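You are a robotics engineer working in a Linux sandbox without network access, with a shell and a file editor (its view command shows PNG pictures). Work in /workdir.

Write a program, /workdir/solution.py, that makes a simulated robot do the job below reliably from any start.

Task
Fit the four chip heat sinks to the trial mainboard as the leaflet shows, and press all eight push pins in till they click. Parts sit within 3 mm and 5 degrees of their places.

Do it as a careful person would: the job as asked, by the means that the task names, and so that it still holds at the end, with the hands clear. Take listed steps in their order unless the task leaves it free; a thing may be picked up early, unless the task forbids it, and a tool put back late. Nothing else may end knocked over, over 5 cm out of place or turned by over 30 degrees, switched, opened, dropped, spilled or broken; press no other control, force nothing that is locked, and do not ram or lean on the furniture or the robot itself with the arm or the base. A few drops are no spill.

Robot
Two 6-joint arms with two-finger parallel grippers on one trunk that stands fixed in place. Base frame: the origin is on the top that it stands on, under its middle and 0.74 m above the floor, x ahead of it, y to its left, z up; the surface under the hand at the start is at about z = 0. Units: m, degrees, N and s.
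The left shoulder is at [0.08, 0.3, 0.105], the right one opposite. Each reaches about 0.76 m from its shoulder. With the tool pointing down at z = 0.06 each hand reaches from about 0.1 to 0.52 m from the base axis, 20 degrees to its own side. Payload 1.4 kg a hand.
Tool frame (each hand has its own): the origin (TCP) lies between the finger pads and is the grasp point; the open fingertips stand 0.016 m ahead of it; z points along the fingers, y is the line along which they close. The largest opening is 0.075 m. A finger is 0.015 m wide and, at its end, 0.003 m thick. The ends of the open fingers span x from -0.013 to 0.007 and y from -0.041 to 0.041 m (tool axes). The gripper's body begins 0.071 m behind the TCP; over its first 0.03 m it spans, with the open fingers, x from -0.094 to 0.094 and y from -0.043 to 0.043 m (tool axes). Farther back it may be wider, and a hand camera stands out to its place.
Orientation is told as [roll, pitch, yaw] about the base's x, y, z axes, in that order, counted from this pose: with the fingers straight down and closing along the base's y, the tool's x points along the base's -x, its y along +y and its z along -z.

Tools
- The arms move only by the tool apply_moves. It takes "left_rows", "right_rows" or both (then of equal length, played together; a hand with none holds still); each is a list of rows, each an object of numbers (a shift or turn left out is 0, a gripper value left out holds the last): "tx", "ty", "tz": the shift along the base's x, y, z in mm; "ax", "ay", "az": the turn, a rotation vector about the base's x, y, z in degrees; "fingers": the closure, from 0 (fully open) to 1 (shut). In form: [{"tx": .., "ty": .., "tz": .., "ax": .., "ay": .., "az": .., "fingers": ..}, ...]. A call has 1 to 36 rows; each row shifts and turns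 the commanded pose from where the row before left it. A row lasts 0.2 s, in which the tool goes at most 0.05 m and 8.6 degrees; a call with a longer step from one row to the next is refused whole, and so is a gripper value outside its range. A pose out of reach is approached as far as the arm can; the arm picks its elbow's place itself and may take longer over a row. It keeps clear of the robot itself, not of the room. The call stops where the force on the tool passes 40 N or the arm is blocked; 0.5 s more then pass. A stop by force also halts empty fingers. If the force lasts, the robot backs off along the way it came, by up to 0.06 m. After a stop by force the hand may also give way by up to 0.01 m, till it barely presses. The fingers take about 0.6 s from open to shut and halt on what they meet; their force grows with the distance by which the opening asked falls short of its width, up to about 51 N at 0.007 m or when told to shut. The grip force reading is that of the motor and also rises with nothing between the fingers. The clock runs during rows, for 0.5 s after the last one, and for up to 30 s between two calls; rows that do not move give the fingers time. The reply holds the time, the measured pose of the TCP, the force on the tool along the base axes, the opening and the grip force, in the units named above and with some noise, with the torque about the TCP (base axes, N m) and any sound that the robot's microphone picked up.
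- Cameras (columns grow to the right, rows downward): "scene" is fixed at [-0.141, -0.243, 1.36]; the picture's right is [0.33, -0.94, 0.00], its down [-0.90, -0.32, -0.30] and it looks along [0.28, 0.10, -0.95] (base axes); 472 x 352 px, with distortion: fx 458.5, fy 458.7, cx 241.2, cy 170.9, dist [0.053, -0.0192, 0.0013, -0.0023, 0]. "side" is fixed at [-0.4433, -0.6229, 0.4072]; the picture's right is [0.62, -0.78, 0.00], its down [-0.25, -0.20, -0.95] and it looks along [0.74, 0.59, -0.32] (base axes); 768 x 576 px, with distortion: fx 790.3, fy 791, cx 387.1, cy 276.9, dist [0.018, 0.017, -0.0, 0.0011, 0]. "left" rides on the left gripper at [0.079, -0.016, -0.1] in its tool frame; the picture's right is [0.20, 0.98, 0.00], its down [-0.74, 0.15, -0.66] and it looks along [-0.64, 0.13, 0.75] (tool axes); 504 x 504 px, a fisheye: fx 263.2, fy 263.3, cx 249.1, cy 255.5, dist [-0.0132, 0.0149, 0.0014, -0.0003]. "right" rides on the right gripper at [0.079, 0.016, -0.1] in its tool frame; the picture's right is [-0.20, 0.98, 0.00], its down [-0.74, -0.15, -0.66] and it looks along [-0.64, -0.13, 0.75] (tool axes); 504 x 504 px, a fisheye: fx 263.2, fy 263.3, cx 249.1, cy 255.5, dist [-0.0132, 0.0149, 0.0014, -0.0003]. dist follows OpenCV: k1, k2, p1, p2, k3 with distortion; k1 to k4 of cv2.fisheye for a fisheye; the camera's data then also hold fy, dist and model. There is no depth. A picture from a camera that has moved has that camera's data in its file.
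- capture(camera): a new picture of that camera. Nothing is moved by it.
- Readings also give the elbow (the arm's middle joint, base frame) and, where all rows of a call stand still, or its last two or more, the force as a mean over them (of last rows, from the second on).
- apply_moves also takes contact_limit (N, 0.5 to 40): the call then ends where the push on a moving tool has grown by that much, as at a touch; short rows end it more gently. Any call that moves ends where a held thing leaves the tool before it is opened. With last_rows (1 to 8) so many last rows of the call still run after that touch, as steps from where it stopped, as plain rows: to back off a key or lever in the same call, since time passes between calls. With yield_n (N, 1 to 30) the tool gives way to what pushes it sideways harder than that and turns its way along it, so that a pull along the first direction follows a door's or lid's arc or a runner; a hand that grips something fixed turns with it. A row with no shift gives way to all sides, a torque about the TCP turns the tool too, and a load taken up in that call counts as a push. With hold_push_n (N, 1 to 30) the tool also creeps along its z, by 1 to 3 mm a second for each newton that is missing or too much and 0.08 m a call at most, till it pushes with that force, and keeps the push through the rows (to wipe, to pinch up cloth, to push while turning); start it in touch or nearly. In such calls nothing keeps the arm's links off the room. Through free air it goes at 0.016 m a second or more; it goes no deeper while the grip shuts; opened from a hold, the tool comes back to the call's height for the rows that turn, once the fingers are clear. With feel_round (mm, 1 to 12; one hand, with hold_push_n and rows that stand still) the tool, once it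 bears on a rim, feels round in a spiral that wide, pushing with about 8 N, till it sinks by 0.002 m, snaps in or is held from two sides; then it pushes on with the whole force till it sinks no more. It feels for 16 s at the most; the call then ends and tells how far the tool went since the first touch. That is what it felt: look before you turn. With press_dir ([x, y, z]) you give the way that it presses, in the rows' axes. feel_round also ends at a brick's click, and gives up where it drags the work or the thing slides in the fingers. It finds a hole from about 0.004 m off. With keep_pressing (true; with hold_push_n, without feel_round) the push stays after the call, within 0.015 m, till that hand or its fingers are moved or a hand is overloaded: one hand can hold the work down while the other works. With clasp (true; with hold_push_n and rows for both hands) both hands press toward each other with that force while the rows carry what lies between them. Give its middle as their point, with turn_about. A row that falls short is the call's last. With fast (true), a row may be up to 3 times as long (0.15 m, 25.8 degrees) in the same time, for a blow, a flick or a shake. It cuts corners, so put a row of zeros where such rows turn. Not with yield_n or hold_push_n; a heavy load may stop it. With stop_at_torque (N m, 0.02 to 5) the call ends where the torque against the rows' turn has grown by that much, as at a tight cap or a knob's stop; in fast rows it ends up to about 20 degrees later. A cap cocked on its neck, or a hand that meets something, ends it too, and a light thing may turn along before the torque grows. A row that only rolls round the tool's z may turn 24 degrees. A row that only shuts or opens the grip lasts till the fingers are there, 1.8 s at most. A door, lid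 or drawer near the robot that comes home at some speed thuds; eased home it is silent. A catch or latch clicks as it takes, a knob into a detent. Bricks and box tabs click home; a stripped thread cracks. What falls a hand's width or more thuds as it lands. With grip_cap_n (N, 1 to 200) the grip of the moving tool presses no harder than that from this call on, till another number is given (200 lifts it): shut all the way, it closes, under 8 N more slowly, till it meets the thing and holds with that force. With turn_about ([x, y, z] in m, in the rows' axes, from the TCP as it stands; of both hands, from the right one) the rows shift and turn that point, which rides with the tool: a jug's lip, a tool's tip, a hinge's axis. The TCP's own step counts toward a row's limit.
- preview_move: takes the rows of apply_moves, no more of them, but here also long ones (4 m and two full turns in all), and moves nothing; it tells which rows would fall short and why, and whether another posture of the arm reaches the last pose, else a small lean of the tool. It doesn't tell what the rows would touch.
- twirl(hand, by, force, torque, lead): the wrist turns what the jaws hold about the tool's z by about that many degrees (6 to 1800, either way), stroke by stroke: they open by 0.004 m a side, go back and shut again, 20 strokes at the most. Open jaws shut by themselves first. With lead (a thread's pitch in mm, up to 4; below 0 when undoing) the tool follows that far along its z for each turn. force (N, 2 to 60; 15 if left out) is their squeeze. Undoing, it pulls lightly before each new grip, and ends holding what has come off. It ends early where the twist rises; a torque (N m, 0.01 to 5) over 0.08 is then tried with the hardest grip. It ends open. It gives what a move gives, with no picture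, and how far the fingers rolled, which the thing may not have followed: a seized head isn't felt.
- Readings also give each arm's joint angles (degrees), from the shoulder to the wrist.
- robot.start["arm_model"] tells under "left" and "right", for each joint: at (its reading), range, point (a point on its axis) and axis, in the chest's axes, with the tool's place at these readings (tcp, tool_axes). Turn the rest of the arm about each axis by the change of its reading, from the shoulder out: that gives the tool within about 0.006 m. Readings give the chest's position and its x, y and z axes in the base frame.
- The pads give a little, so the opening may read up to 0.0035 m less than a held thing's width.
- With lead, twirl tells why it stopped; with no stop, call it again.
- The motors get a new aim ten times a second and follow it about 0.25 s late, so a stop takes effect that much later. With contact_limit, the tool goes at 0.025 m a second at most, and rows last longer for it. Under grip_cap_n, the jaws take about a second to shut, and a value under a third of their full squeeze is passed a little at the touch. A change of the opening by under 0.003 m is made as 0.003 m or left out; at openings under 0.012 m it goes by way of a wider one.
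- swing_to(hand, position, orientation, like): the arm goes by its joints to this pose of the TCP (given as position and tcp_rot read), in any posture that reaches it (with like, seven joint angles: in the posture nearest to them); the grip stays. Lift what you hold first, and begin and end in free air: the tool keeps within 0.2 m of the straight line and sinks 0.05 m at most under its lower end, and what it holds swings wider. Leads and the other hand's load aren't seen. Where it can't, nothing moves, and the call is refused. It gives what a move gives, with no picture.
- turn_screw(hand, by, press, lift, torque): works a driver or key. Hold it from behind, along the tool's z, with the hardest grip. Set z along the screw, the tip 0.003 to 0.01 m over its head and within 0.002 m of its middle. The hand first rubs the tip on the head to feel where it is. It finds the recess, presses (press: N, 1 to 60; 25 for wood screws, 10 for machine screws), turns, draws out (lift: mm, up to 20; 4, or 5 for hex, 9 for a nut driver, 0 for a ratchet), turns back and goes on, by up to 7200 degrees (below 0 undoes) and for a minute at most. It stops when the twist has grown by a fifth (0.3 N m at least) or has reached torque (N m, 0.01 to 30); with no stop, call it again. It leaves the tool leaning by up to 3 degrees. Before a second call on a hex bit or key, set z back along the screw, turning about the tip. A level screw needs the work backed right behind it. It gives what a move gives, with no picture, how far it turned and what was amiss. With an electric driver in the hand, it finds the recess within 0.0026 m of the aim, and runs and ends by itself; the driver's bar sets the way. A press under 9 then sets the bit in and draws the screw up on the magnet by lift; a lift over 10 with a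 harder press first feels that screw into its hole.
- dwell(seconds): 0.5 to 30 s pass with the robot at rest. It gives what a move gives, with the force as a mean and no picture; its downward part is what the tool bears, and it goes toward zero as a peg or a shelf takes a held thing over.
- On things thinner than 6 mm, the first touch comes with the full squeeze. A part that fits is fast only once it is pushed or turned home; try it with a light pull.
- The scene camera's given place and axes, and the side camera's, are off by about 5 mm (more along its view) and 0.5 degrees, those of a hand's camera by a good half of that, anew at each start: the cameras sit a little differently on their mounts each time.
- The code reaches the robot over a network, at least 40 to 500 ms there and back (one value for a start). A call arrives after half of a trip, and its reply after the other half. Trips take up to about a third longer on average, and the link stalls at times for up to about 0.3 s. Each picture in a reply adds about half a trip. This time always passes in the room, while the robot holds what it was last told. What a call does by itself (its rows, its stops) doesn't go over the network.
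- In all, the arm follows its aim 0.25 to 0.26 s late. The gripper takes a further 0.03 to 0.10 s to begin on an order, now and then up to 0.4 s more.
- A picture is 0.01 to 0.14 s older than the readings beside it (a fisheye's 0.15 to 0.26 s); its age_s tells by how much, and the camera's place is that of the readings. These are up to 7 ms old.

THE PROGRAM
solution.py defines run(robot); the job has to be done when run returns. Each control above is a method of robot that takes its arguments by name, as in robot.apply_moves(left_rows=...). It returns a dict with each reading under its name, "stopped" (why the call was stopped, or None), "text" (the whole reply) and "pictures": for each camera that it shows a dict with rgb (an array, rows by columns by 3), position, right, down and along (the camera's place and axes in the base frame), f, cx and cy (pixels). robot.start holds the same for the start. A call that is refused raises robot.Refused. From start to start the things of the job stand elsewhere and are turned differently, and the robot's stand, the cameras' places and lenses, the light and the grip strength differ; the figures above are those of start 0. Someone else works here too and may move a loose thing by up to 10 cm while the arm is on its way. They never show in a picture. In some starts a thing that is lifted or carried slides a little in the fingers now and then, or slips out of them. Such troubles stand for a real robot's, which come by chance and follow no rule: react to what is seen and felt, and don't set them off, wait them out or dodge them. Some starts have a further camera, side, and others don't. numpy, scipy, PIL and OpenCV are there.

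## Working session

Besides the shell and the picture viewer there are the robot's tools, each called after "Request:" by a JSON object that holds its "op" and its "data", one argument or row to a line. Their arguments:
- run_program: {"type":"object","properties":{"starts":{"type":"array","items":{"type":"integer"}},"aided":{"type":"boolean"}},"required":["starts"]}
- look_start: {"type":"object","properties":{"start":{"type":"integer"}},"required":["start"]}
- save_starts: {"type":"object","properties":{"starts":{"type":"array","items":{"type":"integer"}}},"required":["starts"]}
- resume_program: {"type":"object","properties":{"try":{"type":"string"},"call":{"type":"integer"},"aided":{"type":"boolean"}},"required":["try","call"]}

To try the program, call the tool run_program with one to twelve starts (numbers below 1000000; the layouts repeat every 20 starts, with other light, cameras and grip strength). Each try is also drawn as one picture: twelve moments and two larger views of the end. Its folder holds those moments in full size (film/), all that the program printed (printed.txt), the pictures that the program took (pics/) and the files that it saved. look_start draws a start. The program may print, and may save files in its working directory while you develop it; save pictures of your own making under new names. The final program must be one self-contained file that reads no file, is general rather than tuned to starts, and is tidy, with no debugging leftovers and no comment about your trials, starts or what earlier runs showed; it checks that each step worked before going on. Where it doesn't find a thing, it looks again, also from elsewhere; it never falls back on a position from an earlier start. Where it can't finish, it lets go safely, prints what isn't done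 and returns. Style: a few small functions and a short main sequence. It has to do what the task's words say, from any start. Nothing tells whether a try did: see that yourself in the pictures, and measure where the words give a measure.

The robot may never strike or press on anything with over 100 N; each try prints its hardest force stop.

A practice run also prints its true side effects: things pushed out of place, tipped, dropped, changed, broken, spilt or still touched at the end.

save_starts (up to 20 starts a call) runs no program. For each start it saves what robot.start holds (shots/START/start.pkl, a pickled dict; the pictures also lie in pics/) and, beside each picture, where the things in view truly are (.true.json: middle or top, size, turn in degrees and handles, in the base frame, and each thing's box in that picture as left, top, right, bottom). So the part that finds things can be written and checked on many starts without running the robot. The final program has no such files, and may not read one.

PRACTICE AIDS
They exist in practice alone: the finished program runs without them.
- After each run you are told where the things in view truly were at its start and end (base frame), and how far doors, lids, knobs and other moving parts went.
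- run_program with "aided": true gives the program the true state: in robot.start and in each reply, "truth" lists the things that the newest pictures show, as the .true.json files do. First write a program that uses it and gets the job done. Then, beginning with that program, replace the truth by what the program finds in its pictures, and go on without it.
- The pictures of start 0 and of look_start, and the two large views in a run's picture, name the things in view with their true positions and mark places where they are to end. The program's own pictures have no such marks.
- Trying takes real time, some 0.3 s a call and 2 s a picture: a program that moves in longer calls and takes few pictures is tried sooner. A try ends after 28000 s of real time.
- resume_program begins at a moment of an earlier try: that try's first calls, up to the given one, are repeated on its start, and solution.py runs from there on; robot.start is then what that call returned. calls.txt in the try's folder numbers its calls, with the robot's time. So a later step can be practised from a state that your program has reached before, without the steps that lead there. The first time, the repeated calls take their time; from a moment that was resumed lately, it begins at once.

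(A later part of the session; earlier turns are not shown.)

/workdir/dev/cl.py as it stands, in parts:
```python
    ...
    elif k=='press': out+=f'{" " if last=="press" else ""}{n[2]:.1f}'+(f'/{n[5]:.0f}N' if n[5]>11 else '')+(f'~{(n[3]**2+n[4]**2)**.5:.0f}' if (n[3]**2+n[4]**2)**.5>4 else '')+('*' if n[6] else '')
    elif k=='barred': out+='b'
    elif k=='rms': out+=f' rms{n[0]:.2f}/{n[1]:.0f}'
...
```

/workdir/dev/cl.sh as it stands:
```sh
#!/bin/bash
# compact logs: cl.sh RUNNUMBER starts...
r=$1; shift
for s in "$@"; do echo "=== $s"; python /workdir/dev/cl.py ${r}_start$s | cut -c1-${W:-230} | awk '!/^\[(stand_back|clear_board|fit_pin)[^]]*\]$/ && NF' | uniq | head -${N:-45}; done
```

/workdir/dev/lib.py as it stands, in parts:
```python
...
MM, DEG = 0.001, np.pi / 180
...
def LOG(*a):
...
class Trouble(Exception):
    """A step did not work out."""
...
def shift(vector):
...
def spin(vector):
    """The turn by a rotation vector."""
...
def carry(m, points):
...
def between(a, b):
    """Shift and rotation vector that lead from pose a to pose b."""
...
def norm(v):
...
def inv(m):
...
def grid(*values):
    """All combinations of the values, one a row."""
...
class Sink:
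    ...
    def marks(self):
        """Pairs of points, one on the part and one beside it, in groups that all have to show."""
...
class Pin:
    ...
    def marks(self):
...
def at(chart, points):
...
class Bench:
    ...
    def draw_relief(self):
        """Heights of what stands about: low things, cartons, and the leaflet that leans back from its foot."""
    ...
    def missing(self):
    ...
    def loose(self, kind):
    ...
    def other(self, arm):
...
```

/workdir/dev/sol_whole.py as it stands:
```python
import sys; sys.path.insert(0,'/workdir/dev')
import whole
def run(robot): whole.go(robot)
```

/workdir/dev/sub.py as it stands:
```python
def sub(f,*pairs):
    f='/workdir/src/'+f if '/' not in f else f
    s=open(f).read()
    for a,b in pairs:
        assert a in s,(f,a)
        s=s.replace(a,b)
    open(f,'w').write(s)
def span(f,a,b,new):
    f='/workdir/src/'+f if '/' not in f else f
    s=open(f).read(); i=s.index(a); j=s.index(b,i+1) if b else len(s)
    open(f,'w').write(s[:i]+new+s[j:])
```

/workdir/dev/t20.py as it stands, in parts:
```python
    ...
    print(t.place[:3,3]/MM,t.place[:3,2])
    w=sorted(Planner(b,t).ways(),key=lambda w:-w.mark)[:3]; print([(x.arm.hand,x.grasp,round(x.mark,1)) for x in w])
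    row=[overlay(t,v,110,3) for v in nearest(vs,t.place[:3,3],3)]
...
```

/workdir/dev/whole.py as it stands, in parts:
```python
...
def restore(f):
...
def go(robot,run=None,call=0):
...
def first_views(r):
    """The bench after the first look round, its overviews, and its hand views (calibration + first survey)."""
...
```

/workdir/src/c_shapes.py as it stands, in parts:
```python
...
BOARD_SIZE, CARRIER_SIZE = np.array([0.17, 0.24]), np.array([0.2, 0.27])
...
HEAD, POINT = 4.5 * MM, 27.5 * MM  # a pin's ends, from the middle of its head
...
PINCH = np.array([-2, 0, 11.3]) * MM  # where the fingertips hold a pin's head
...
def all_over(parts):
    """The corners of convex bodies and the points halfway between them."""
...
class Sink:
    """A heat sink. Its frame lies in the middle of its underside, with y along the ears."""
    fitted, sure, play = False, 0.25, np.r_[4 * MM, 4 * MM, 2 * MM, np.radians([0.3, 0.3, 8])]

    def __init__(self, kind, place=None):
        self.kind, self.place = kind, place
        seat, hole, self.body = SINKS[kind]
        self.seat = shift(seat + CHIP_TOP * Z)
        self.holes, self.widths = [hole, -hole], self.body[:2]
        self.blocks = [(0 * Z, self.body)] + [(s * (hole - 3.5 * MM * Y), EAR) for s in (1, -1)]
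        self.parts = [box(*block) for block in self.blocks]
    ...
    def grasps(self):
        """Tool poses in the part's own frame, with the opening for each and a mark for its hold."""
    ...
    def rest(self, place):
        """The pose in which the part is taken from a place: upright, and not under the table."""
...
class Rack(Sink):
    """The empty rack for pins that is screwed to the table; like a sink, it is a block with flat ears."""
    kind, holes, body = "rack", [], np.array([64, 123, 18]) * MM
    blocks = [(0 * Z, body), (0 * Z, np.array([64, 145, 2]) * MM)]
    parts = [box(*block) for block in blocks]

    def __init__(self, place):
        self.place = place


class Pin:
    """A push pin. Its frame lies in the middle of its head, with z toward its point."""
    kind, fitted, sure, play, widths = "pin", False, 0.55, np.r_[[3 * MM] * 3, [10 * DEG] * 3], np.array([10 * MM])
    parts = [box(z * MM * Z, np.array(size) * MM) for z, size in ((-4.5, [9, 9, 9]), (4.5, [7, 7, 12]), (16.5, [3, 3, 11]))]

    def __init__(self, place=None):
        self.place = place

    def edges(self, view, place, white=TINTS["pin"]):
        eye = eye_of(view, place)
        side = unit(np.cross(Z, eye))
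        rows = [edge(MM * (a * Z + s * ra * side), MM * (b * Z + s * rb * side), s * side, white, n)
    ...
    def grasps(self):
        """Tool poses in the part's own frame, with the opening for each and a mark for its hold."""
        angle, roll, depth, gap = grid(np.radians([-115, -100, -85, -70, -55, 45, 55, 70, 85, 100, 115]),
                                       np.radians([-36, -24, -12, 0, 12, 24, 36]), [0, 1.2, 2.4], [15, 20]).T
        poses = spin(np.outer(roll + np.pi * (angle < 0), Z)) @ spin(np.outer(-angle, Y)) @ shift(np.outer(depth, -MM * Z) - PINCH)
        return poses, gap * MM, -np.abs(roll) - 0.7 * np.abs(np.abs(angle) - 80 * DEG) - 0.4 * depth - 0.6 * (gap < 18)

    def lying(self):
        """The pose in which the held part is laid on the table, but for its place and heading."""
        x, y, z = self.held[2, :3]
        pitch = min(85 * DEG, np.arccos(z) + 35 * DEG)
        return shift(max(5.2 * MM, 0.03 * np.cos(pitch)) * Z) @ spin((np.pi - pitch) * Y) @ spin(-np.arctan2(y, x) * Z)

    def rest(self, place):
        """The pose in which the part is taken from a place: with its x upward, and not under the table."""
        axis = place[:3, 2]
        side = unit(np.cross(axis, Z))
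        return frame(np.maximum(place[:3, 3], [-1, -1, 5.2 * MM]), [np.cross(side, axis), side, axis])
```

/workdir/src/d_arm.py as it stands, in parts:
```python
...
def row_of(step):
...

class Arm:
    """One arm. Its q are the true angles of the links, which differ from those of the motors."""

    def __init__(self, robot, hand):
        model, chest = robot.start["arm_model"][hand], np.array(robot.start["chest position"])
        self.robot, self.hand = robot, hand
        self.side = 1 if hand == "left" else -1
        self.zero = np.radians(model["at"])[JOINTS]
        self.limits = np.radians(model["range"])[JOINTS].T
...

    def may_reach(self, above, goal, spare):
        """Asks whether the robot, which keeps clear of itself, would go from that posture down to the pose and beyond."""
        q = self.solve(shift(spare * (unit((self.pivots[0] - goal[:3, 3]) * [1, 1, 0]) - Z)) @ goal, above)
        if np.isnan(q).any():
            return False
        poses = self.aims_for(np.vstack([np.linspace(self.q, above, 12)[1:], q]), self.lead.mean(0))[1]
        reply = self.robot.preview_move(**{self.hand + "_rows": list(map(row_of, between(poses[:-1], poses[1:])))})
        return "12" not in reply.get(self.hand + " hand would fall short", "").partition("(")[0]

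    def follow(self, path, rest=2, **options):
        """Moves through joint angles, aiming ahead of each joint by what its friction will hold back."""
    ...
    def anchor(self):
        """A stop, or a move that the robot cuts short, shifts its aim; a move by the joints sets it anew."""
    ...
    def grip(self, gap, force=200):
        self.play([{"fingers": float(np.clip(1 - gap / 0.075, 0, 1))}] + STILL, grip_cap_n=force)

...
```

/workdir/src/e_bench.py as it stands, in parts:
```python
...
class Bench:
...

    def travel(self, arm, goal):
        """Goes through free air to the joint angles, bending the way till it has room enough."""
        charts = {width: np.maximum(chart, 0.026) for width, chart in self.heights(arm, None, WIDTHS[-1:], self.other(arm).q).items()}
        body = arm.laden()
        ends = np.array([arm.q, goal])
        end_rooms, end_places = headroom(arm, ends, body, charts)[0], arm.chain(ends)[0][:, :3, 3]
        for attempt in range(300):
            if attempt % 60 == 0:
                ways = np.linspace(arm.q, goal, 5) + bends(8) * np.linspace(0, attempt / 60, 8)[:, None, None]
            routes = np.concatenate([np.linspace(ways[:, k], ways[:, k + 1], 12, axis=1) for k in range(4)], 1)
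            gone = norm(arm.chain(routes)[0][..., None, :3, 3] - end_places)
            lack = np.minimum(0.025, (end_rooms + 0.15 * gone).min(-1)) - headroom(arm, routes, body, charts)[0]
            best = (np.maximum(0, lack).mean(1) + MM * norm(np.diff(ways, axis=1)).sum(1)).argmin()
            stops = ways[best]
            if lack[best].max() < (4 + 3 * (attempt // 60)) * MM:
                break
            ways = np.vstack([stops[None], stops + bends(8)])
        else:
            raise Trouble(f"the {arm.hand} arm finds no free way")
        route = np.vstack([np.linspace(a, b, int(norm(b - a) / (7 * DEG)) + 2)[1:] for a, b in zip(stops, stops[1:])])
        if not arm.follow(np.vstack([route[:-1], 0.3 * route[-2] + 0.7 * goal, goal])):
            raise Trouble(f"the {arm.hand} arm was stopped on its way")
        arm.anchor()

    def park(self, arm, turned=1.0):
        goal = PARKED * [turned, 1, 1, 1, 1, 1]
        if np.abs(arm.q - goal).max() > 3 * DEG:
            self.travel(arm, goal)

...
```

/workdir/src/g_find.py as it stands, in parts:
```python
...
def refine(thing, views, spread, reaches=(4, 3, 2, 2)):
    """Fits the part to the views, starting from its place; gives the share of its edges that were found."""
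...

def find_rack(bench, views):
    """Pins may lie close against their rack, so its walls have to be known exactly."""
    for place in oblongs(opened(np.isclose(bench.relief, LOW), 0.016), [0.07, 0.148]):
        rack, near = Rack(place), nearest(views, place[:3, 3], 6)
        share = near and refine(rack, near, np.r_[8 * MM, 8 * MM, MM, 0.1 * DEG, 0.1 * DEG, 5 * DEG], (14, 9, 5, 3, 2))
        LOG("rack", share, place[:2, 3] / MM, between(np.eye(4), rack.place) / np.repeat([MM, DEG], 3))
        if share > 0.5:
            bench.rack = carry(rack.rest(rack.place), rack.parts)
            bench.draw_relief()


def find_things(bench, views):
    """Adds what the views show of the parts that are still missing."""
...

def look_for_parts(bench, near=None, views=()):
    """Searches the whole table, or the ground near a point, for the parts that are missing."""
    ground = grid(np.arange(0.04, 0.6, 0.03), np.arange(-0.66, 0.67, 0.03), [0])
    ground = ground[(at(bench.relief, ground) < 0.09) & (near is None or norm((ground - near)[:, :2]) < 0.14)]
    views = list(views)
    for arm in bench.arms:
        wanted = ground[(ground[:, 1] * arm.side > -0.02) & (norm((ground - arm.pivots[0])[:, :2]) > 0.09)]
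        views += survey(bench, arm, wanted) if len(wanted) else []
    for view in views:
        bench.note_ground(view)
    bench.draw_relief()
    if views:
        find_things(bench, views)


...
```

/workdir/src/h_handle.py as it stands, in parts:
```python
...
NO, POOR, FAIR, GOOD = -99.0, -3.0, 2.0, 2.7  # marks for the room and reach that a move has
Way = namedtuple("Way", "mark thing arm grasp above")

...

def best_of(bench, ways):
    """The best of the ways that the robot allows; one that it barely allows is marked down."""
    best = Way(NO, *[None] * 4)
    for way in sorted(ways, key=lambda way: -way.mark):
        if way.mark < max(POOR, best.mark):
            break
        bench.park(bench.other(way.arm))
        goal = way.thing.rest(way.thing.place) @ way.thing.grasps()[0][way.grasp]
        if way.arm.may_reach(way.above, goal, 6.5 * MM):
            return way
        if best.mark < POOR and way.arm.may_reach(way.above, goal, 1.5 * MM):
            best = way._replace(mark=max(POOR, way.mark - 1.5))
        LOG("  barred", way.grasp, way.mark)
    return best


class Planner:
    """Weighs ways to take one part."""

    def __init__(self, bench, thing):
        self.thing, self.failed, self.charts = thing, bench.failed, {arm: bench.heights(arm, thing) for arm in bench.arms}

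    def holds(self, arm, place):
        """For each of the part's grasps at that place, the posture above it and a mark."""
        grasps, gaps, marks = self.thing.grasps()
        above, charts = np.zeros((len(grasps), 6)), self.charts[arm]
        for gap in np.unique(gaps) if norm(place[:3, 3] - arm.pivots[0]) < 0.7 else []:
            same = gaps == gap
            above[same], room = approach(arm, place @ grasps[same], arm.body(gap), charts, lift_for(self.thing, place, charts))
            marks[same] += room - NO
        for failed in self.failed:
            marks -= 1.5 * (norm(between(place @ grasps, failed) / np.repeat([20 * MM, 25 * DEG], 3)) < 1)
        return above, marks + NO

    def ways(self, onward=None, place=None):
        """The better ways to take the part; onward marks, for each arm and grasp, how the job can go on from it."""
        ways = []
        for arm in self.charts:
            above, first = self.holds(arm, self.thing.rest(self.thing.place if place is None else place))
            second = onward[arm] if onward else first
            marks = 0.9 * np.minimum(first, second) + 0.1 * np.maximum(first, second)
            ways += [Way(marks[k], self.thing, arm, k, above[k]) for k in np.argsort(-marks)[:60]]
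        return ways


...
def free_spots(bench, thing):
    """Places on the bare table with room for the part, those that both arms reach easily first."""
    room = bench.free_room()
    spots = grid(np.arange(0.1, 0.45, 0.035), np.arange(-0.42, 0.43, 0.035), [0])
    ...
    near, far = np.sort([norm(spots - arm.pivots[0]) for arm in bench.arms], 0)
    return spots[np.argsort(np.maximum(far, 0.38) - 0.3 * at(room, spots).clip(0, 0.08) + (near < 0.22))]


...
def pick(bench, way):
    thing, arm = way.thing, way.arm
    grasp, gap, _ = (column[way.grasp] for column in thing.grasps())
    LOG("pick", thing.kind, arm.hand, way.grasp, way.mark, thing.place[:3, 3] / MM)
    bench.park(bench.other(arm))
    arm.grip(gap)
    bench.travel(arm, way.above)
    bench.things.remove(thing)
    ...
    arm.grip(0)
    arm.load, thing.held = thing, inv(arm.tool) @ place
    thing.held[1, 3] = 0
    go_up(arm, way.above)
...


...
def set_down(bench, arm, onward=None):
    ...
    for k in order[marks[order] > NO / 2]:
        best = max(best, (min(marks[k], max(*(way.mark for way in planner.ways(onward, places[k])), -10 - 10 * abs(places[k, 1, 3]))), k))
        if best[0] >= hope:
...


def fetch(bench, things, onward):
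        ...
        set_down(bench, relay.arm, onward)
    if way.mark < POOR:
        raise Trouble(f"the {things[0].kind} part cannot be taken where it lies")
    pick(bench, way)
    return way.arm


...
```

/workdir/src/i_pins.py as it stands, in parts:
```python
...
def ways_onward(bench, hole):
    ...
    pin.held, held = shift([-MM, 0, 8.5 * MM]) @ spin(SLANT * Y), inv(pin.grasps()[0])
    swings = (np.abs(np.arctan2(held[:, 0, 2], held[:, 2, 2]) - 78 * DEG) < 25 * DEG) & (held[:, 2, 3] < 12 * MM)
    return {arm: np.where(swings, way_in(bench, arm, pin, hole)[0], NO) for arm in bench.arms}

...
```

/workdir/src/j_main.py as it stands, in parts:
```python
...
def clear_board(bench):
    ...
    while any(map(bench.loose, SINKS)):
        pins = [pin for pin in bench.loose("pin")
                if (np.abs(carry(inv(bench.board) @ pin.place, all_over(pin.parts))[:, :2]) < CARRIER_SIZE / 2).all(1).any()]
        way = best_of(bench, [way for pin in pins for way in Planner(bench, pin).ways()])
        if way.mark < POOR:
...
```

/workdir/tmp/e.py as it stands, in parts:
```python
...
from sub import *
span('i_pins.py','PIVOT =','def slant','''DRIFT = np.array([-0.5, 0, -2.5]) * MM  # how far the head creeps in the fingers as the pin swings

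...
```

View /workdir/o.png

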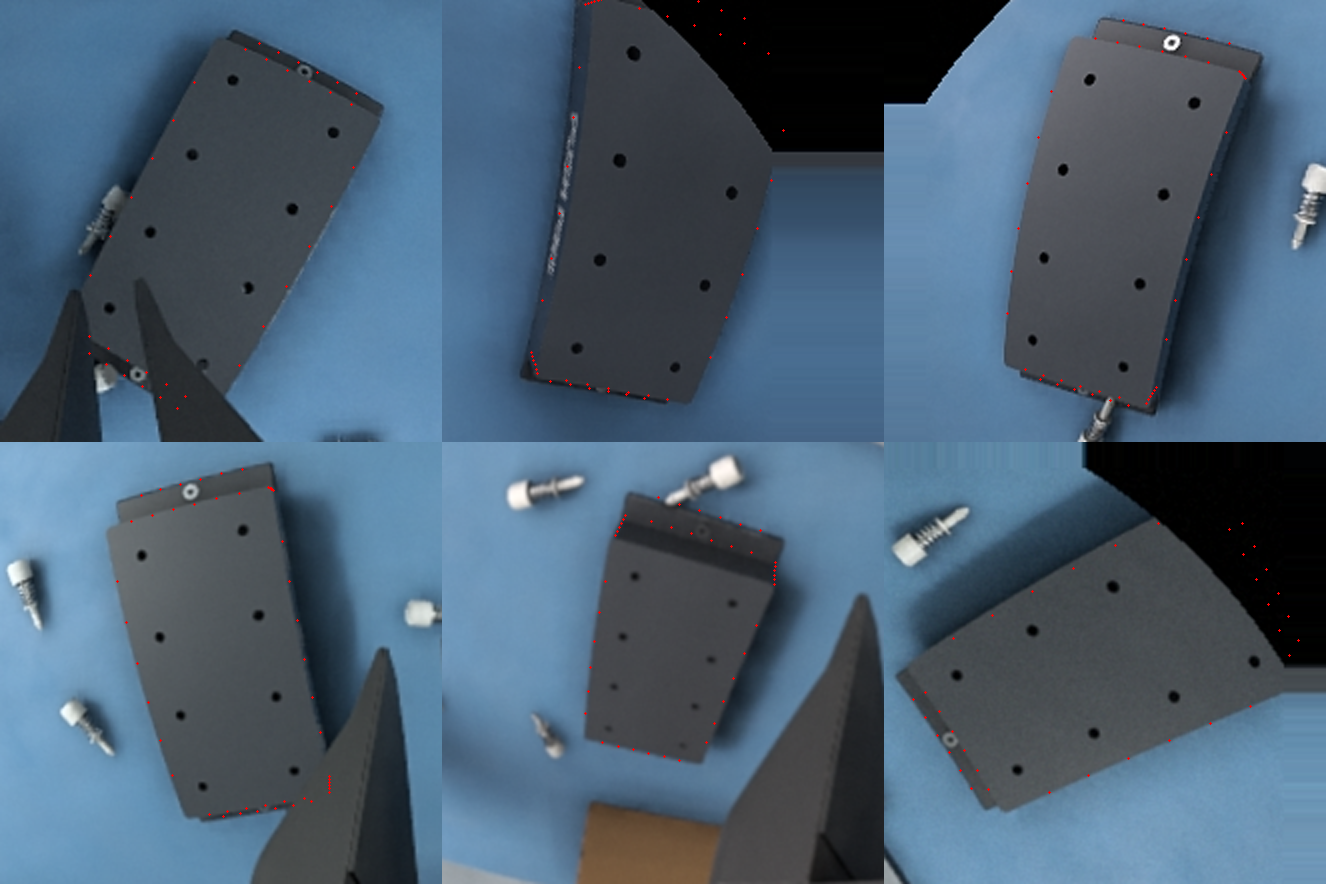

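```bash
cd /workdir && python - <<'E'
import sys; sys.path.insert(0,'dev')
from sub import *
sub('c_shapes.py',('[64, 123, 18]','[66, 124, 18]'),('[64, 145, 2]','[66, 146, 2]'),
('''    kind, fitted, sure, play, widths = "pin", False, 0.55, np.r_[[3 * MM] * 3, [10 * DEG] * 3], np.array([10 * MM])
''','''    kind, fitted, sure, play = "pin", False, 0.55, np.r_[[3 * MM] * 3, [10 * DEG] * 3]
    widths, lies = np.array([10 * MM, HEAD + POINT]), 5.2 * MM
'''),
('fitted, sure, play = False, 0.25, np.r_','fitted, sure, lies, play = False, 0.25, 0, np.r_'),
('max(5.2 * MM, 0.03','max(self.lies, 0.03'),('[-1, -1, 5.2 * MM]','[-1, -1, self.lies]'),
('''        return poses, gap * MM, -np.abs(roll) - 0.7 * np.abs(np.abs(angle) - 80 * DEG) - 0.4 * depth - 0.6 * (gap < 18)
''','''        across = poses, gap * MM, -np.abs(roll) - 0.7 * np.abs(np.abs(angle) - 80 * DEG) - 0.4 * depth - 0.6 * (gap < 18)
        return tuple(map(np.concatenate, zip(across, self.grasps_by_ends())))

    def grasps_by_ends(self):
        """The same for a pin with no room at its sides."""
        way, lean, aside, depth = grid([-1, 1], np.radians([-30, -20, -10, 0, 10, 20, 30]), [-4, 0, 3, 5], [1.2, 2.4]).T
        poses = spin(np.outer(lean, Z)) @ spin(np.outer(way, 90 * DEG * X)) @ spin(-90 * DEG * Y)
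        poses = shift((POINT - HEAD) / 2 * Z) @ poses @ shift(-np.c_[aside, 0 * way, depth] * MM - PINCH)
        return poses, 0 * way + HEAD + POINT + 8 * MM, -1.5 - np.abs(lean) - 0.15 * np.abs(aside) - 0.4 * depth
'''))
sub('g_find.py',('''        LOG("rack", share, place[:2, 3] / MM, between(np.eye(4), rack.place) / np.repeat([MM, DEG], 3))
        if share > 0.5:''','''        LOG("rack", share, rack.place[:2, 3] / MM)
        if share > 0.35:'''),
('''        share = near and refine(rack, near, np.r_[8 * MM, 8 * MM, MM, 0.1 * DEG, 0.1 * DEG, 5 * DEG], (14, 9, 5, 3, 2))''',
'''        share = len(near) and refine(rack, near, np.r_[8 * MM, 8 * MM, 0.3 * MM, 0.1 * DEG, 0.1 * DEG, 5 * DEG], (14, 9, 5, 3, 2))'''),
('''    if views:
        find_things(bench, views)''','''    if not len(bench.rack):
        find_rack(bench, views)
    if views:
        find_things(bench, views)'''))
span('g_find.py','            borne = ','def look_for_parts','''            support = at(bench.relief, carry(thing.place, all_over(thing.parts))).max() + thing.lies
            doubt = max(0, thing.place[2, 3] - support - 3 * MM) / 0.03 + 0.2 * thing.sure * on_board(bench, thing)
            apart = all(norm((thing.place - other.place)[:2, 3]) > 7 * MM for other in bench.things)
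            if thing.merit - doubt > thing.sure and apart and kind in bench.missing():
                LOG("found", kind, thing.merit, thing.place[:3, 3] / MM, thing.place[:3, 2])
                thing.place[2, 3] = min(thing.place[2, 3], support + 1.5 * MM)
                bench.things.append(thing)
    bench.draw_relief()


''')
sub('g_find.py',('def find_rack(','''def on_board(bench, thing):
    return (np.abs(carry(inv(bench.board) @ thing.place, all_over(thing.parts))[:, :2]) < CARRIER_SIZE / 2).all(1).any()


def find_rack('''))
sub('j_main.py',('''        pins = [pin for pin in bench.loose("pin")
                if (np.abs(carry(inv(bench.board) @ pin.place, all_over(pin.parts))[:, :2]) < CARRIER_SIZE / 2).all(1).any()]
''','''        pins = [pin for pin in bench.loose("pin") if on_board(bench, pin)]
'''))
sub('h_handle.py',('thing.held[1, 3] = 0','thing.held[1, 3] = inv(grasp)[1, 3]'))
sub('i_pins.py',('''& (held[:, 2, 3] < 12 * MM)''','''& (held[:, 2, 3] < 12 * MM) & (np.abs(held[:, 1, 2]) < 0.5)'''))
sub('d_arm.py',('def may_reach(self, above, goal, spare):','def may_reach(self, above, goal, gap, spare):'),
('''        reply = self.robot.preview_move(**{self.hand + "_rows": list(map(row_of, between(poses[:-1], poses[1:])))})
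''','''        rows = [dict(row_of(step), fingers=closure(gap)) for step in between(poses[:-1], poses[1:])]
        reply = self.robot.preview_move(**{self.hand + "_rows": rows})
'''),
('''float(np.clip(1 - gap / 0.075, 0, 1))''','closure(gap)'),
('class Arm:','''def closure(gap):
    return float(np.clip(1 - gap / 0.075, 0, 1))


class Arm:'''))
sub('h_handle.py',('''        goal = way.thing.rest(way.thing.place) @ way.thing.grasps()[0][way.grasp]
''','''        grasp, gap, _ = (column[way.grasp] for column in way.thing.grasps())
        goal = way.thing.rest(way.thing.place) @ grasp
'''),('goal, 6.5 * MM','goal, gap, 6.5 * MM'),('goal, 1.5 * MM','goal, gap, 1.5 * MM'))
E
./build.sh; python - <<'E'
import sys; sys.path+=['/workdir/dev','/workdir']
from whole import *
p=Pin(); g,gap,m=p.grasps(); print(len(g)); print(inv(g[-50]), np.abs(inv(g[:924])[:,1,3]).max()); s=Sink('black'); print(np.unique(inv(s.grasps()[0])[:,1,3].round(4)))
b,ov,vs=first_views('052_start46'); lib.find_rack(b,vs)
for t in b.loose('pin'):
    w=sorted(Planner(b,t).ways(),key=lambda w:-w.mark)[:4]; print(t.place[:3,3]/MM,[(x.arm.hand[0],int(x.grasp),round(float(x.mark),1)) for x in w])
E
cat > solution.py <<'E'
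import sys; sys.path.insert(0,'/workdir/dev')
from whole import *
def run(robot):
    robot=Tap(robot); b=restore('/workdir/runs/052_start46/ck_158.gz'); b.robot=robot
    for a in b.arms: a.robot=robot
    t=b.loose('black')[0]; arm=b.arms[0]
    ws=[w for w in sorted(Planner(b,t).ways(),key=lambda w:-w.mark) if w.arm is arm][:24]
    for w in ws:
        g,gap,_=(c[w.grasp] for c in t.grasps()); goal=t.rest(t.place)@g
        LOG(w.grasp,w.mark,[[int(arm.may_reach(w.above,goal,x,s*MM)) for s in (0,2,4,6.5)] for x in (0.015,gap)])
    arm.grip(0.064)
    for w in ws[:8]:
        g,gap,_=(c[w.grasp] for c in t.grasps()); goal=t.rest(t.place)@g
        LOG('open',w.grasp,w.mark,[[int(arm.may_reach(w.above,goal,x,s*MM)) for s in (0,2,4,6.5)] for x in (0.015,gap)])
E
```

```text
574
[[-0.5  -0.87  0.    0.  ]
 [ 0.    0.    1.   -0.01]
 [-0.87  0.5   0.    0.01]
 [ 0.    0.    0.    1.  ]] 0.011500000000007326
[0.]
[242.46  40.11   7.99] [('l', 103, 3.6), ('l', 355, 3.6), ('r', 103, 3.6), ('l', 313, 3.6)]
[351.83  71.42   9.4 ] [('l', 102, 1.9), ('l', 96, 1.7), ('l', 389, 1.7), ('l', 138, 1.7)]
[241.34 170.1    6.18] [('l', 313, 3.2), ('r', 145, 3.2), ('l', 145, 3.0), ('l', 271, 2.9)]
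[186.11  13.78   6.92] [('l', 103, 3.6), ('r', 355, 3.6), ('l', 313, 3.6), ('l', 145, 3.6)]
[108.94 -25.54   6.78] [('l', 103, 3.6), ('l', 61, 3.5), ('l', 109, 3.4), ('r', 109, 3.4)]
[552.38  79.78   6.77] [('l', 189, 2.9), ('l', 191, 2.4), ('l', 188, 2.3), ('l', 187, 2.3)]
[450.91 -89.29   5.38] [('l', 443, 2.3), ('r', 443, 2.3), ('r', 407, 1.8), ('l', 442, 1.7)]
[380.85   7.18   4.88] [('l', 548, -1.1), ('l', 549, -1.6), ('l', 355, -99.1), ('l', 103, -99.1)]
```

Request:
{"op": "resume_program", "data": {
  "try": "052_start46",
  "call": 158
}}

```text
start 46: the program ran to its end; ended at 338 s after 257 calls; force stops 0; side effects: none; picture: runs/053_start46/film.png
truly, at the start (base frame, m): chip heat sink middle [0.123, 0.435, 0.013], turned 131.0 degrees; chip heat sink middle [0.353, 0.571, 0.009], turned -85.0 degrees; chip heat sink middle [0.277, 0.459, 0.012], turned 117.0 degrees; chip heat sink middle [0.185, 0.226, 0.008], turned -111.0 degrees; push pin middle [0.117, -0.025, 0.004], turned 28.0 degrees; push pin middle [0.179, 0.001, 0.004], turned 158.0 degrees; push pin middle [0.563, 0.073, 0.004], turned -10.0 degrees; push pin middle [0.244, 0.176, 0.004], turned -23.0 degrees; push pin middle [0.439, -0.09, 0.004], turned 158.0 degrees; push pin middle [0.357, 0.075, 0.005], turned 41.0 degrees; push pin middle [0.252, 0.04, 0.004], turned 26.0 degrees; push pin middle [0.381, 0.013, 0.004], turned 80.0 degrees; carton middle [0.48, -0.255, 0.045], turned 0.0 degrees; trial mainboard leaflet middle [0.587, 0.364, 0.133], turned -80.0 degrees; carton middle [0.607, -0.35, 0.51], turned -90.0 degrees
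truly, at the end (base frame, m): chip heat sink middle [0.123, 0.435, 0.013], turned 131.0 degrees; chip heat sink middle [0.353, 0.571, 0.009], turned -85.0 degrees; chip heat sink middle [0.277, 0.459, 0.012], turned 117.0 degrees; chip heat sink middle [0.185, 0.226, 0.008], turned -111.0 degrees; push pin middle [0.117, -0.025, 0.004], turned 28.0 degrees; push pin middle [0.179, 0.001, 0.004], turned 158.0 degrees; push pin middle [0.563, 0.073, 0.004], turned -10.0 degrees; push pin middle [0.244, 0.176, 0.004], turned -23.0 degrees; push pin middle [0.439, -0.09, 0.004], turned 158.0 degrees; push pin middle [0.357, 0.075, 0.005], turned 41.0 degrees; push pin middle [0.252, 0.04, 0.004], turned 26.0 degrees; push pin middle [0.381, 0.013, 0.004], turned 80.0 degrees; carton middle [0.48, 0.775, 0.045], turned 0.0 degrees
```

```bash
cd /workdir && cat runs/053_start46/log.txt | sed 's/, //g'
```

```text
187 3.578 [[1111][1111]]
79 3.547 [[1111][1111]]
73 3.449 [[1111][1111]]
193 3.427 [[1111][1111]]
67 3.351 [[1111][1111]]
85 3.345 [[1111][1111]]
181 3.336 [[1111][1111]]
61 3.176 [[1111][1111]]
91 3.172 [[1111][1111]]
13 3.051 [[1111][1111]]
19 3.044 [[1110][1110]]
97 3.026 [[1111][1111]]
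83 3.009 [[1111][1111]]
191 2.972 [[1111][1111]]
189 2.937 [[1111][1111]]
81 2.934 [[1111][1111]]
103 2.927 [[1111][1111]]
77 2.925 [[1111][1111]]
186 2.9 [[1111][1111]]
78 2.877 [[1111][1111]]
175 2.86 [[1111][1111]]
195 2.832 [[1111][1111]]
197 2.828 [[1111][1111]]
75 2.788 [[1111][1111]]
open 187 3.578 [[0000][0000]]
open 79 3.547 [[0000][0000]]
open 73 3.449 [[1000][1000]]
open 193 3.427 [[0000][0000]]
open 67 3.351 [[1100][1100]]
open 85 3.345 [[0000][0000]]
open 181 3.336 [[1000][1000]]
open 61 3.176 [[1110][1110]]
```

```bash
cd /workdir && python - <<'E'
import sys; sys.path.insert(0,'dev')
from sub import *
sub('d_arm.py',('''        rows = [dict(row_of(step), fingers=closure(gap)) for step in between(poses[:-1], poses[1:])]
        reply = self.robot.preview_move(**{self.hand + "_rows": rows})
''','''        reply = self.robot.preview_move(**{self.hand + "_rows": list(map(row_of, between(poses[:-1], poses[1:])))})
'''),('def may_reach(self, above, goal, gap, spare):','def may_reach(self, above, goal, spare):'),
('''def closure(gap):
    return float(np.clip(1 - gap / 0.075, 0, 1))


''',''),('closure(gap)','float(np.clip(1 - gap / 0.075, 0, 1))'))
span('h_handle.py','def best_of(','class Planner','''def alike(poses, pose, distance, angle):
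    return norm(between(poses, pose) / np.repeat([distance, angle], 3)) < 1


def best_of(bench, ways):
    """The best of the ways that the robot allows; one that it barely allows is marked down."""
    best, barred = Way(NO, *[None] * 5), []
    for way in sorted(ways, key=lambda way: -way.mark):
        arm, goal = way.arm, way.thing.rest(way.thing.place) @ way.grasp
        if way.mark < max(POOR, best.mark):
            break
        if any(other is arm and alike(pose, goal, 3 * MM, 5 * DEG) for other, pose in barred):
            continue
        bench.park(bench.other(arm))
        if abs(arm.gap - way.gap) > 6 * MM:
            arm.grip(way.gap)
        if arm.may_reach(way.above, goal, 5.5 * MM):
            return way
        if best.mark < POOR and arm.may_reach(way.above, goal, 1.5 * MM):
            best = way._replace(mark=max(POOR, way.mark - 1.5))
        barred.append((arm, goal))
        LOG("  barred", way.mark)
    return best


''')
sub('h_handle.py',('"mark thing arm grasp above"','"mark thing arm grasp gap above"'),
('''        for failed in self.failed:
            marks -= 1.5 * (norm(between(place @ grasps, failed) / np.repeat([20 * MM, 25 * DEG], 3)) < 1)
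        return above, marks + NO
''','''        marks += NO
        for failed in self.failed:
            marks -= 0.3 * np.maximum(0, marks - POOR) * alike(place @ grasps, failed, 20 * MM, 25 * DEG)
        return above, marks
'''),
('''        ways = []
        for arm in self.charts:''','''        ways, (grasps, gaps, _) = [], self.thing.grasps()
        for arm in self.charts:'''),
('''[Way(marks[k], self.thing, arm, k, above[k]) for k in np.argsort(-marks)[:60]]''','''[Way(marks[k], self.thing, arm, grasps[k], gaps[k], above[k]) for k in np.flatnonzero(marks > 3 * POOR)]'''),
('''"""The better ways to take''','''"""The ways to take'''),
('''    thing, arm = way.thing, way.arm
    grasp, gap, _ = (column[way.grasp] for column in thing.grasps())
    LOG("pick", thing.kind, arm.hand, way.grasp,''','''    _, thing, arm, grasp, gap, _ = way
    LOG("pick", thing.kind, arm.hand, np.abs(thing.grasps()[0] - grasp).sum((1, 2)).argmin(),'''),
('''max(*(way.mark for way in planner.ways(onward, places[k])), -10 - 10 * abs(places[k, 1, 3]))''','''max([way.mark for way in planner.ways(onward, places[k])] + [-10 - 10 * abs(places[k, 1, 3])])'''),
('''    if way.mark < POOR:
        raise Trouble(f"the {things[0].kind} part cannot''','''    if way.mark < POOR:
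        bench.things, bench.last_place = [thing for thing in bench.things if thing not in things], things[0].place[:3, 3]
        raise Trouble(f"the {things[0].kind} part cannot'''),
('''+ (near < 0.22))]''','''+ (near < 0.22) - 2 * norm(spots).clip(0, 0.19))]'''))
span('e_bench.py','    def travel(','        charts =','''    def route(self, arm, goal):
        """A way through free air to the joint angles, bent till it has room enough."""
''')
span('e_bench.py','        if not arm.follow(np.vstack([route','    def park(','''        return np.vstack([route[:-1], 0.3 * route[-2] + 0.7 * goal, goal])

    def travel(self, arm, goal):
        for _ in range(3):
            if arm.follow(self.route(arm, goal)):
                return arm.anchor()
            LOG("cut short")
            if arm.reply["stopped"]:
                break
        raise Trouble(f"the {arm.hand} arm was stopped on its way")

''')
sub('/workdir/dev/t20.py',("x.grasp,round","round"))
E
./build.sh; cat > solution.py <<'E'
import sys; sys.path.insert(0,'/workdir/dev')
import whole
def run(robot): whole.go(robot,'052_start43',928)
E
```

```text
(no output)
```

Request:
{"op": "resume_program", "data": {
  "try": "052_start43",
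  "call": 928
}}

```text
start 43: the program ran to its end; ended at 1661 s after 136 calls; force stops 0; side effects: none; picture: runs/054_start43/film.png
truly, at the start (base frame, m): chip heat sink middle [0.152, -0.056, 0.013], turned 92.0 degrees; chip heat sink middle [0.329, 0.072, 0.009], turned 19.0 degrees; chip heat sink middle [0.31, 0.209, 0.012], turned -163.0 degrees; chip heat sink middle [0.172, 0.107, 0.008], turned 49.0 degrees; push pin middle [0.145, -0.315, 0.004], turned -17.0 degrees; push pin middle [0.341, -0.267, 0.004], turned 100.0 degrees; push pin middle [0.439, -0.276, 0.004], turned 4.0 degrees; push pin middle [0.343, -0.11, 0.015], turned -36.0 degrees; push pin middle [0.359, -0.325, 0.004], turned -175.0 degrees; push pin middle [0.132, -0.198, 0.004], turned -152.0 degrees; push pin middle [0.165, -0.409, 0.004], turned -67.0 degrees; push pin middle [0.16, -0.242, 0.004], turned -105.0 degrees; carton middle [0.43, 0.425, 0.045], turned 0.0 degrees; trial mainboard leaflet middle [0.576, -0.072, 0.133], turned -92.0 degrees; carton middle [0.43, -0.605, 0.045], turned 0.0 degrees; carton middle [0.43, 0.655, 0.045], turned 0.0 degrees
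truly, at the end (base frame, m): chip heat sink middle [0.35, -0.042, 0.026], turned 90.0 degrees; chip heat sink middle [0.352, -0.16, 0.022], turned 90.0 degrees; chip heat sink middle [0.268, -0.036, 0.025], turned 90.0 degrees; chip heat sink middle [0.27, -0.154, 0.021], turned 90.0 degrees; push pin middle [0.27, -0.112, 0.021], turned 75.0 degrees; push pin middle [0.27, -0.067, 0.021], turned 165.0 degrees; push pin middle [0.356, -0.127, 0.021], turned -46.0 degrees; push pin middle [0.359, -0.08, 0.021], turned 112.0 degrees; push pin middle [0.341, -0.004, 0.021], turned 127.0 degrees; push pin middle [0.266, -0.005, 0.021], turned -173.0 degrees; push pin middle [0.348, -0.193, 0.021], turned 112.0 degrees; push pin middle [0.27, -0.196, 0.021], turned 81.0 degrees; carton middle [0.43, -0.605, 0.045], turned 0.0 degrees; carton middle [0.43, 0.655, 0.045], turned 0.0 degrees; carton middle [0.43, 0.425, 0.045], turned 0.0 degrees
0 troubles; All four sinks are seated and all eight pins have clicked.
```

```bash
cd /workdir && dev/cl.sh 054 43
```

```text
=== 43
[fit_pin 928]bbbbbbbbbbbbbbbbbbbbbb
 pick pin r #94 m-0.6 @142,-302,5 s0.96/0.60 d-0.6,0.2,1.7 h8:-2.3,14.8 SET m3.3 @170,70
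 pick pin l #354 m3.3 @169,70,6 s0.94/0.83 h8:-2.5,10.7 sw85 ih0.94 P31°(-1.6,9.5)
  ins m3.7 @-40,-12 e90 |5.9 4.7 2.7/13N 1.3/18N -1.4/20N
anchor True [ 0.5 1. -2.7 0.58 0.16 0.1 ] ih1.00(-0.3,0.6,3°) P34°(-2.0,10.1)
  ins m3.7 @-40,-12 e94 |5.8 4.0 1.7/13N -2.9/16N*
```

```bash
cd /workdir && cp dev/sol_whole.py solution.py && sed -i "s/    elif k=='barred'/    elif k=='rack': out+=f' rack{n[0]:.2f}'\n    elif k=='anchor': out+=f' A{(n[0]**2+n[1]**2+n[2]**2)**.5:.0f}' if (n[0]**2+n[1]**2+n[2]**2)**.5>3.5 else ''\n    elif k=='barred'/" dev/cl.py
```

```text
(no output)
```

Request:
{"op": "run_program", "data": {
  "starts": [46,47,48,49],
  "aided": true
}}

```text
start 46: the program ran to its end; ended at 1949 s after 1040 calls; force stops 0; side effects: none; picture: runs/055_start46/film.png
truly, at the start (base frame, m): chip heat sink middle [0.123, 0.435, 0.013], turned 131.0 degrees; chip heat sink middle [0.353, 0.571, 0.009], turned -85.0 degrees; chip heat sink middle [0.277, 0.459, 0.012], turned 117.0 degrees; chip heat sink middle [0.185, 0.226, 0.008], turned -111.0 degrees; push pin middle [0.117, -0.025, 0.004], turned 28.0 degrees; push pin middle [0.179, 0.001, 0.004], turned 158.0 degrees; push pin middle [0.563, 0.073, 0.004], turned -10.0 degrees; push pin middle [0.244, 0.176, 0.004], turned -23.0 degrees; push pin middle [0.439, -0.09, 0.004], turned 158.0 degrees; push pin middle [0.357, 0.075, 0.005], turned 41.0 degrees; push pin middle [0.252, 0.04, 0.004], turned 26.0 degrees; push pin middle [0.381, 0.013, 0.004], turned 80.0 degrees; carton middle [0.48, -0.255, 0.045], turned 0.0 degrees; trial mainboard leaflet middle [0.587, 0.364, 0.133], turned -80.0 degrees; carton middle [0.607, -0.35, 0.51], turned -90.0 degrees
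truly, at the end (base frame, m): chip heat sink middle [0.4, 0.308, 0.026], turned 90.0 degrees; chip heat sink middle [0.402, 0.19, 0.022], turned -90.0 degrees; chip heat sink middle [0.318, 0.314, 0.025], turned 90.0 degrees; chip heat sink middle [0.32, 0.196, 0.021], turned 90.0 degrees; push pin middle [0.32, 0.283, 0.021], turned 172.0 degrees; push pin middle [0.32, 0.238, 0.021], turned 105.0 degrees; push pin middle [0.316, 0.345, 0.021], turned 37.0 degrees; push pin middle [0.406, 0.223, 0.021], turned 73.0 degrees; push pin middle [0.398, 0.157, 0.021], turned 75.0 degrees; push pin middle [0.391, 0.346, 0.021], turned -173.0 degrees; push pin middle [0.32, 0.154, 0.021], turned -120.0 degrees; carton middle [0.48, 0.775, 0.045], turned 0.0 degrees
4 troubles; All four sinks are seated and all eight pins have clicked.

start 47: the program ran to its end; ended at 1484 s after 839 calls; force stops 0; side effects: none; picture: runs/055_start47/film.png
truly, at the start (base frame, m): chip heat sink middle [0.372, 0.296, 0.013], turned 70.0 degrees; chip heat sink middle [0.273, 0.45, 0.009], turned 172.0 degrees; chip heat sink middle [0.17, 0.261, 0.012], turned 58.0 degrees; chip heat sink middle [0.292, 0.318, 0.008], turned 79.0 degrees; push pin middle [0.403, 0.094, 0.011], turned 161.0 degrees; push pin middle [0.171, 0.152, 0.004], turned 125.0 degrees; push pin middle [0.149, -0.248, 0.004], turned -107.0 degrees; push pin middle [0.324, -0.044, 0.007], turned -114.0 degrees; push pin middle [0.361, -0.285, 0.004], turned -43.0 degrees; push pin middle [0.147, -0.076, 0.004], turned -88.0 degrees; push pin middle [0.387, -0.143, 0.004], turned -127.0 degrees; push pin middle [0.114, -0.146, 0.004], turned -133.0 degrees; carton middle [0.43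, -0.405, 0.045], turned 0.0 degrees; trial mainboard leaflet middle [0.55, 0.062, 0.133], turned -87.0 degrees; carton middle [0.43, 0.625, 0.045], turned 0.0 degrees
truly, at the end (base frame, m): chip heat sink middle [0.35, 0.158, 0.026], turned 90.0 degrees; chip heat sink middle [0.352, 0.04, 0.022], turned 90.0 degrees; chip heat sink middle [0.268, 0.164, 0.025], turned 90.0 degrees; chip heat sink middle [0.27, 0.046, 0.021], turned 90.0 degrees; push pin middle [0.27, 0.004, 0.021], turned 106.0 degrees; push pin middle [0.359, 0.12, 0.021], turned 171.0 degrees; push pin middle [0.27, 0.088, 0.021], turned 75.0 degrees; push pin middle [0.341, 0.196, 0.021], turned 156.0 degrees; push pin middle [0.356, 0.073, 0.021], turned -180.0 degrees; push pin middle [0.266, 0.195, 0.021], turned -99.0 degrees; push pin middle [0.348, 0.007, 0.021], turned -68.0 degrees; push pin middle [0.27, 0.133, 0.021], turned -105.0 degrees; carton middle [0.43, 0.625, 0.045], turned 0.0 degrees; carton middle [0.43, -0.405, 0.045], turned 0.0 degrees; carton middle [0.43, 0.855, 0.045], turned 0.0 degrees
0 troubles; All four sinks are seated and all eight pins have clicked.

start 48: the program ran to its end; ended at 2722 s after 1303 calls; force stops 0; side effects: none; picture: runs/055_start48/film.png
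truly, at the start (base frame, m): chip heat sink middle [0.165, 0.216, 0.013], turned 109.0 degrees; chip heat sink middle [0.481, 0.31, 0.009], turned -52.0 degrees; chip heat sink middle [0.397, 0.141, 0.012], turned -156.0 degrees; chip heat sink middle [0.343, 0.242, 0.008], turned -135.0 degrees; push pin middle [0.372, 0.044, 0.015], turned 147.0 degrees; push pin middle [0.474, -0.251, 0.004], turned 48.0 degrees; push pin middle [0.227, -0.219, 0.004], turned -21.0 degrees; push pin middle [0.174, -0.391, 0.004], turned 23.0 degrees; push pin middle [0.505, -0.072, 0.004], turned -19.0 degrees; push pin middle [0.198, -0.099, 0.004], turned -105.0 degrees; push pin middle [0.484, -0.205, 0.004], turned 9.0 degrees; push pin middle [0.452, -0.374, 0.004], turned -47.0 degrees; carton middle [0.48, 0.475, 0.045], turned 0.0 degrees; carton middle [0.48, -0.555, 0.045], turned 0.0 degrees; trial mainboard leaflet middle [0.631, -0.038, 0.133], turned -89.0 degrees; carton middle [0.48, 0.705, 0.045], turned 0.0 degrees
truly, at the end (base frame, m): chip heat sink middle [0.4, 0.008, 0.026], turned 90.0 degrees; chip heat sink middle [0.402, -0.11, 0.022], turned -90.0 degrees; chip heat sink middle [0.318, 0.014, 0.025], turned -90.0 degrees; chip heat sink middle [0.32, -0.104, 0.021], turned 90.0 degrees; push pin middle [0.32, -0.017, 0.021], turned 112.0 degrees; push pin middle [0.379, -0.281, 0.004], turned -1.0 degrees; push pin middle [0.409, -0.03, 0.021], turned -158.0 degrees; push pin middle [0.398, -0.143, 0.021], turned -76.0 degrees; push pin middle [0.32, -0.062, 0.021], turned 119.0 degrees; push pin middle [0.391, 0.046, 0.021], turned -142.0 degrees; push pin middle [0.316, 0.045, 0.021], turned -105.0 degrees; push pin middle [0.406, -0.077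, 0.021], turned 173.0 degrees; carton middle [0.48, -0.555, 0.045], turned 0.0 degrees; carton middle [0.48, 0.475, 0.045], turned 0.0 degrees; carton middle [0.48, 0.705, 0.045], turned 0.0 degrees; fin pack middle [0.285, 0.925, 0.01], turned -90.0 degrees
7 troubles; Not fitted: 1 of the pins

start 49: the program ran to its end; ended at 1665 s after 881 calls; force stops 0; side effects: none; picture: runs/055_start49/film.png
truly, at the start (base frame, m): chip heat sink middle [0.439, 0.178, 0.013], turned -44.0 degrees; chip heat sink middle [0.212, 0.334, 0.009], turned 43.0 degrees; chip heat sink middle [0.565, 0.359, 0.012], turned 135.0 degrees; chip heat sink middle [0.317, 0.216, 0.008], turned 34.0 degrees; push pin middle [0.481, -0.092, 0.004], turned -17.0 degrees; push pin middle [0.183, -0.328, 0.004], turned 96.0 degrees; push pin middle [0.259, -0.142, 0.004], turned 33.0 degrees; push pin middle [0.444, -0.214, 0.004], turned 142.0 degrees; push pin middle [0.213, -0.276, 0.004], turned -97.0 degrees; push pin middle [0.256, -0.397, 0.004], turned 125.0 degrees; push pin middle [0.302, -0.158, 0.004], turned -54.0 degrees; push pin middle [0.436, -0.142, 0.007], turned -58.0 degrees; carton middle [0.48, -0.505, 0.045], turned 0.0 degrees; carton middle [0.48, 0.525, 0.045], turned 0.0 degrees; trial mainboard leaflet middle [0.62, -0.06, 0.133], turned -93.0 degrees
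truly, at the end (base frame, m): chip heat sink middle [0.4, 0.058, 0.026], turned -90.0 degrees; chip heat sink middle [0.402, -0.06, 0.022], turned -90.0 degrees; chip heat sink middle [0.318, 0.064, 0.025], turned 90.0 degrees; chip heat sink middle [0.32, -0.054, 0.021], turned -90.0 degrees; push pin middle [0.32, 0.033, 0.021], turned -75.0 degrees; push pin middle [0.32, -0.012, 0.021], turned 119.0 degrees; push pin middle [0.391, 0.096, 0.021], turned 76.0 degrees; push pin middle [0.398, -0.093, 0.021], turned -105.0 degrees; push pin middle [0.316, 0.095, 0.021], turned -172.0 degrees; push pin middle [0.32, -0.096, 0.021], turned -37.0 degrees; push pin middle [0.406, -0.027, 0.021], turned -180.0 degrees; push pin middle [0.409, 0.02, 0.021], turned 75.0 degrees; carton middle [0.48, 0.525, 0.045], turned 0.0 degrees; carton middle [0.48, -0.505, 0.045], turned 0.0 degrees
1 troubles; All four sinks are seated and all eight pins have clicked.
```

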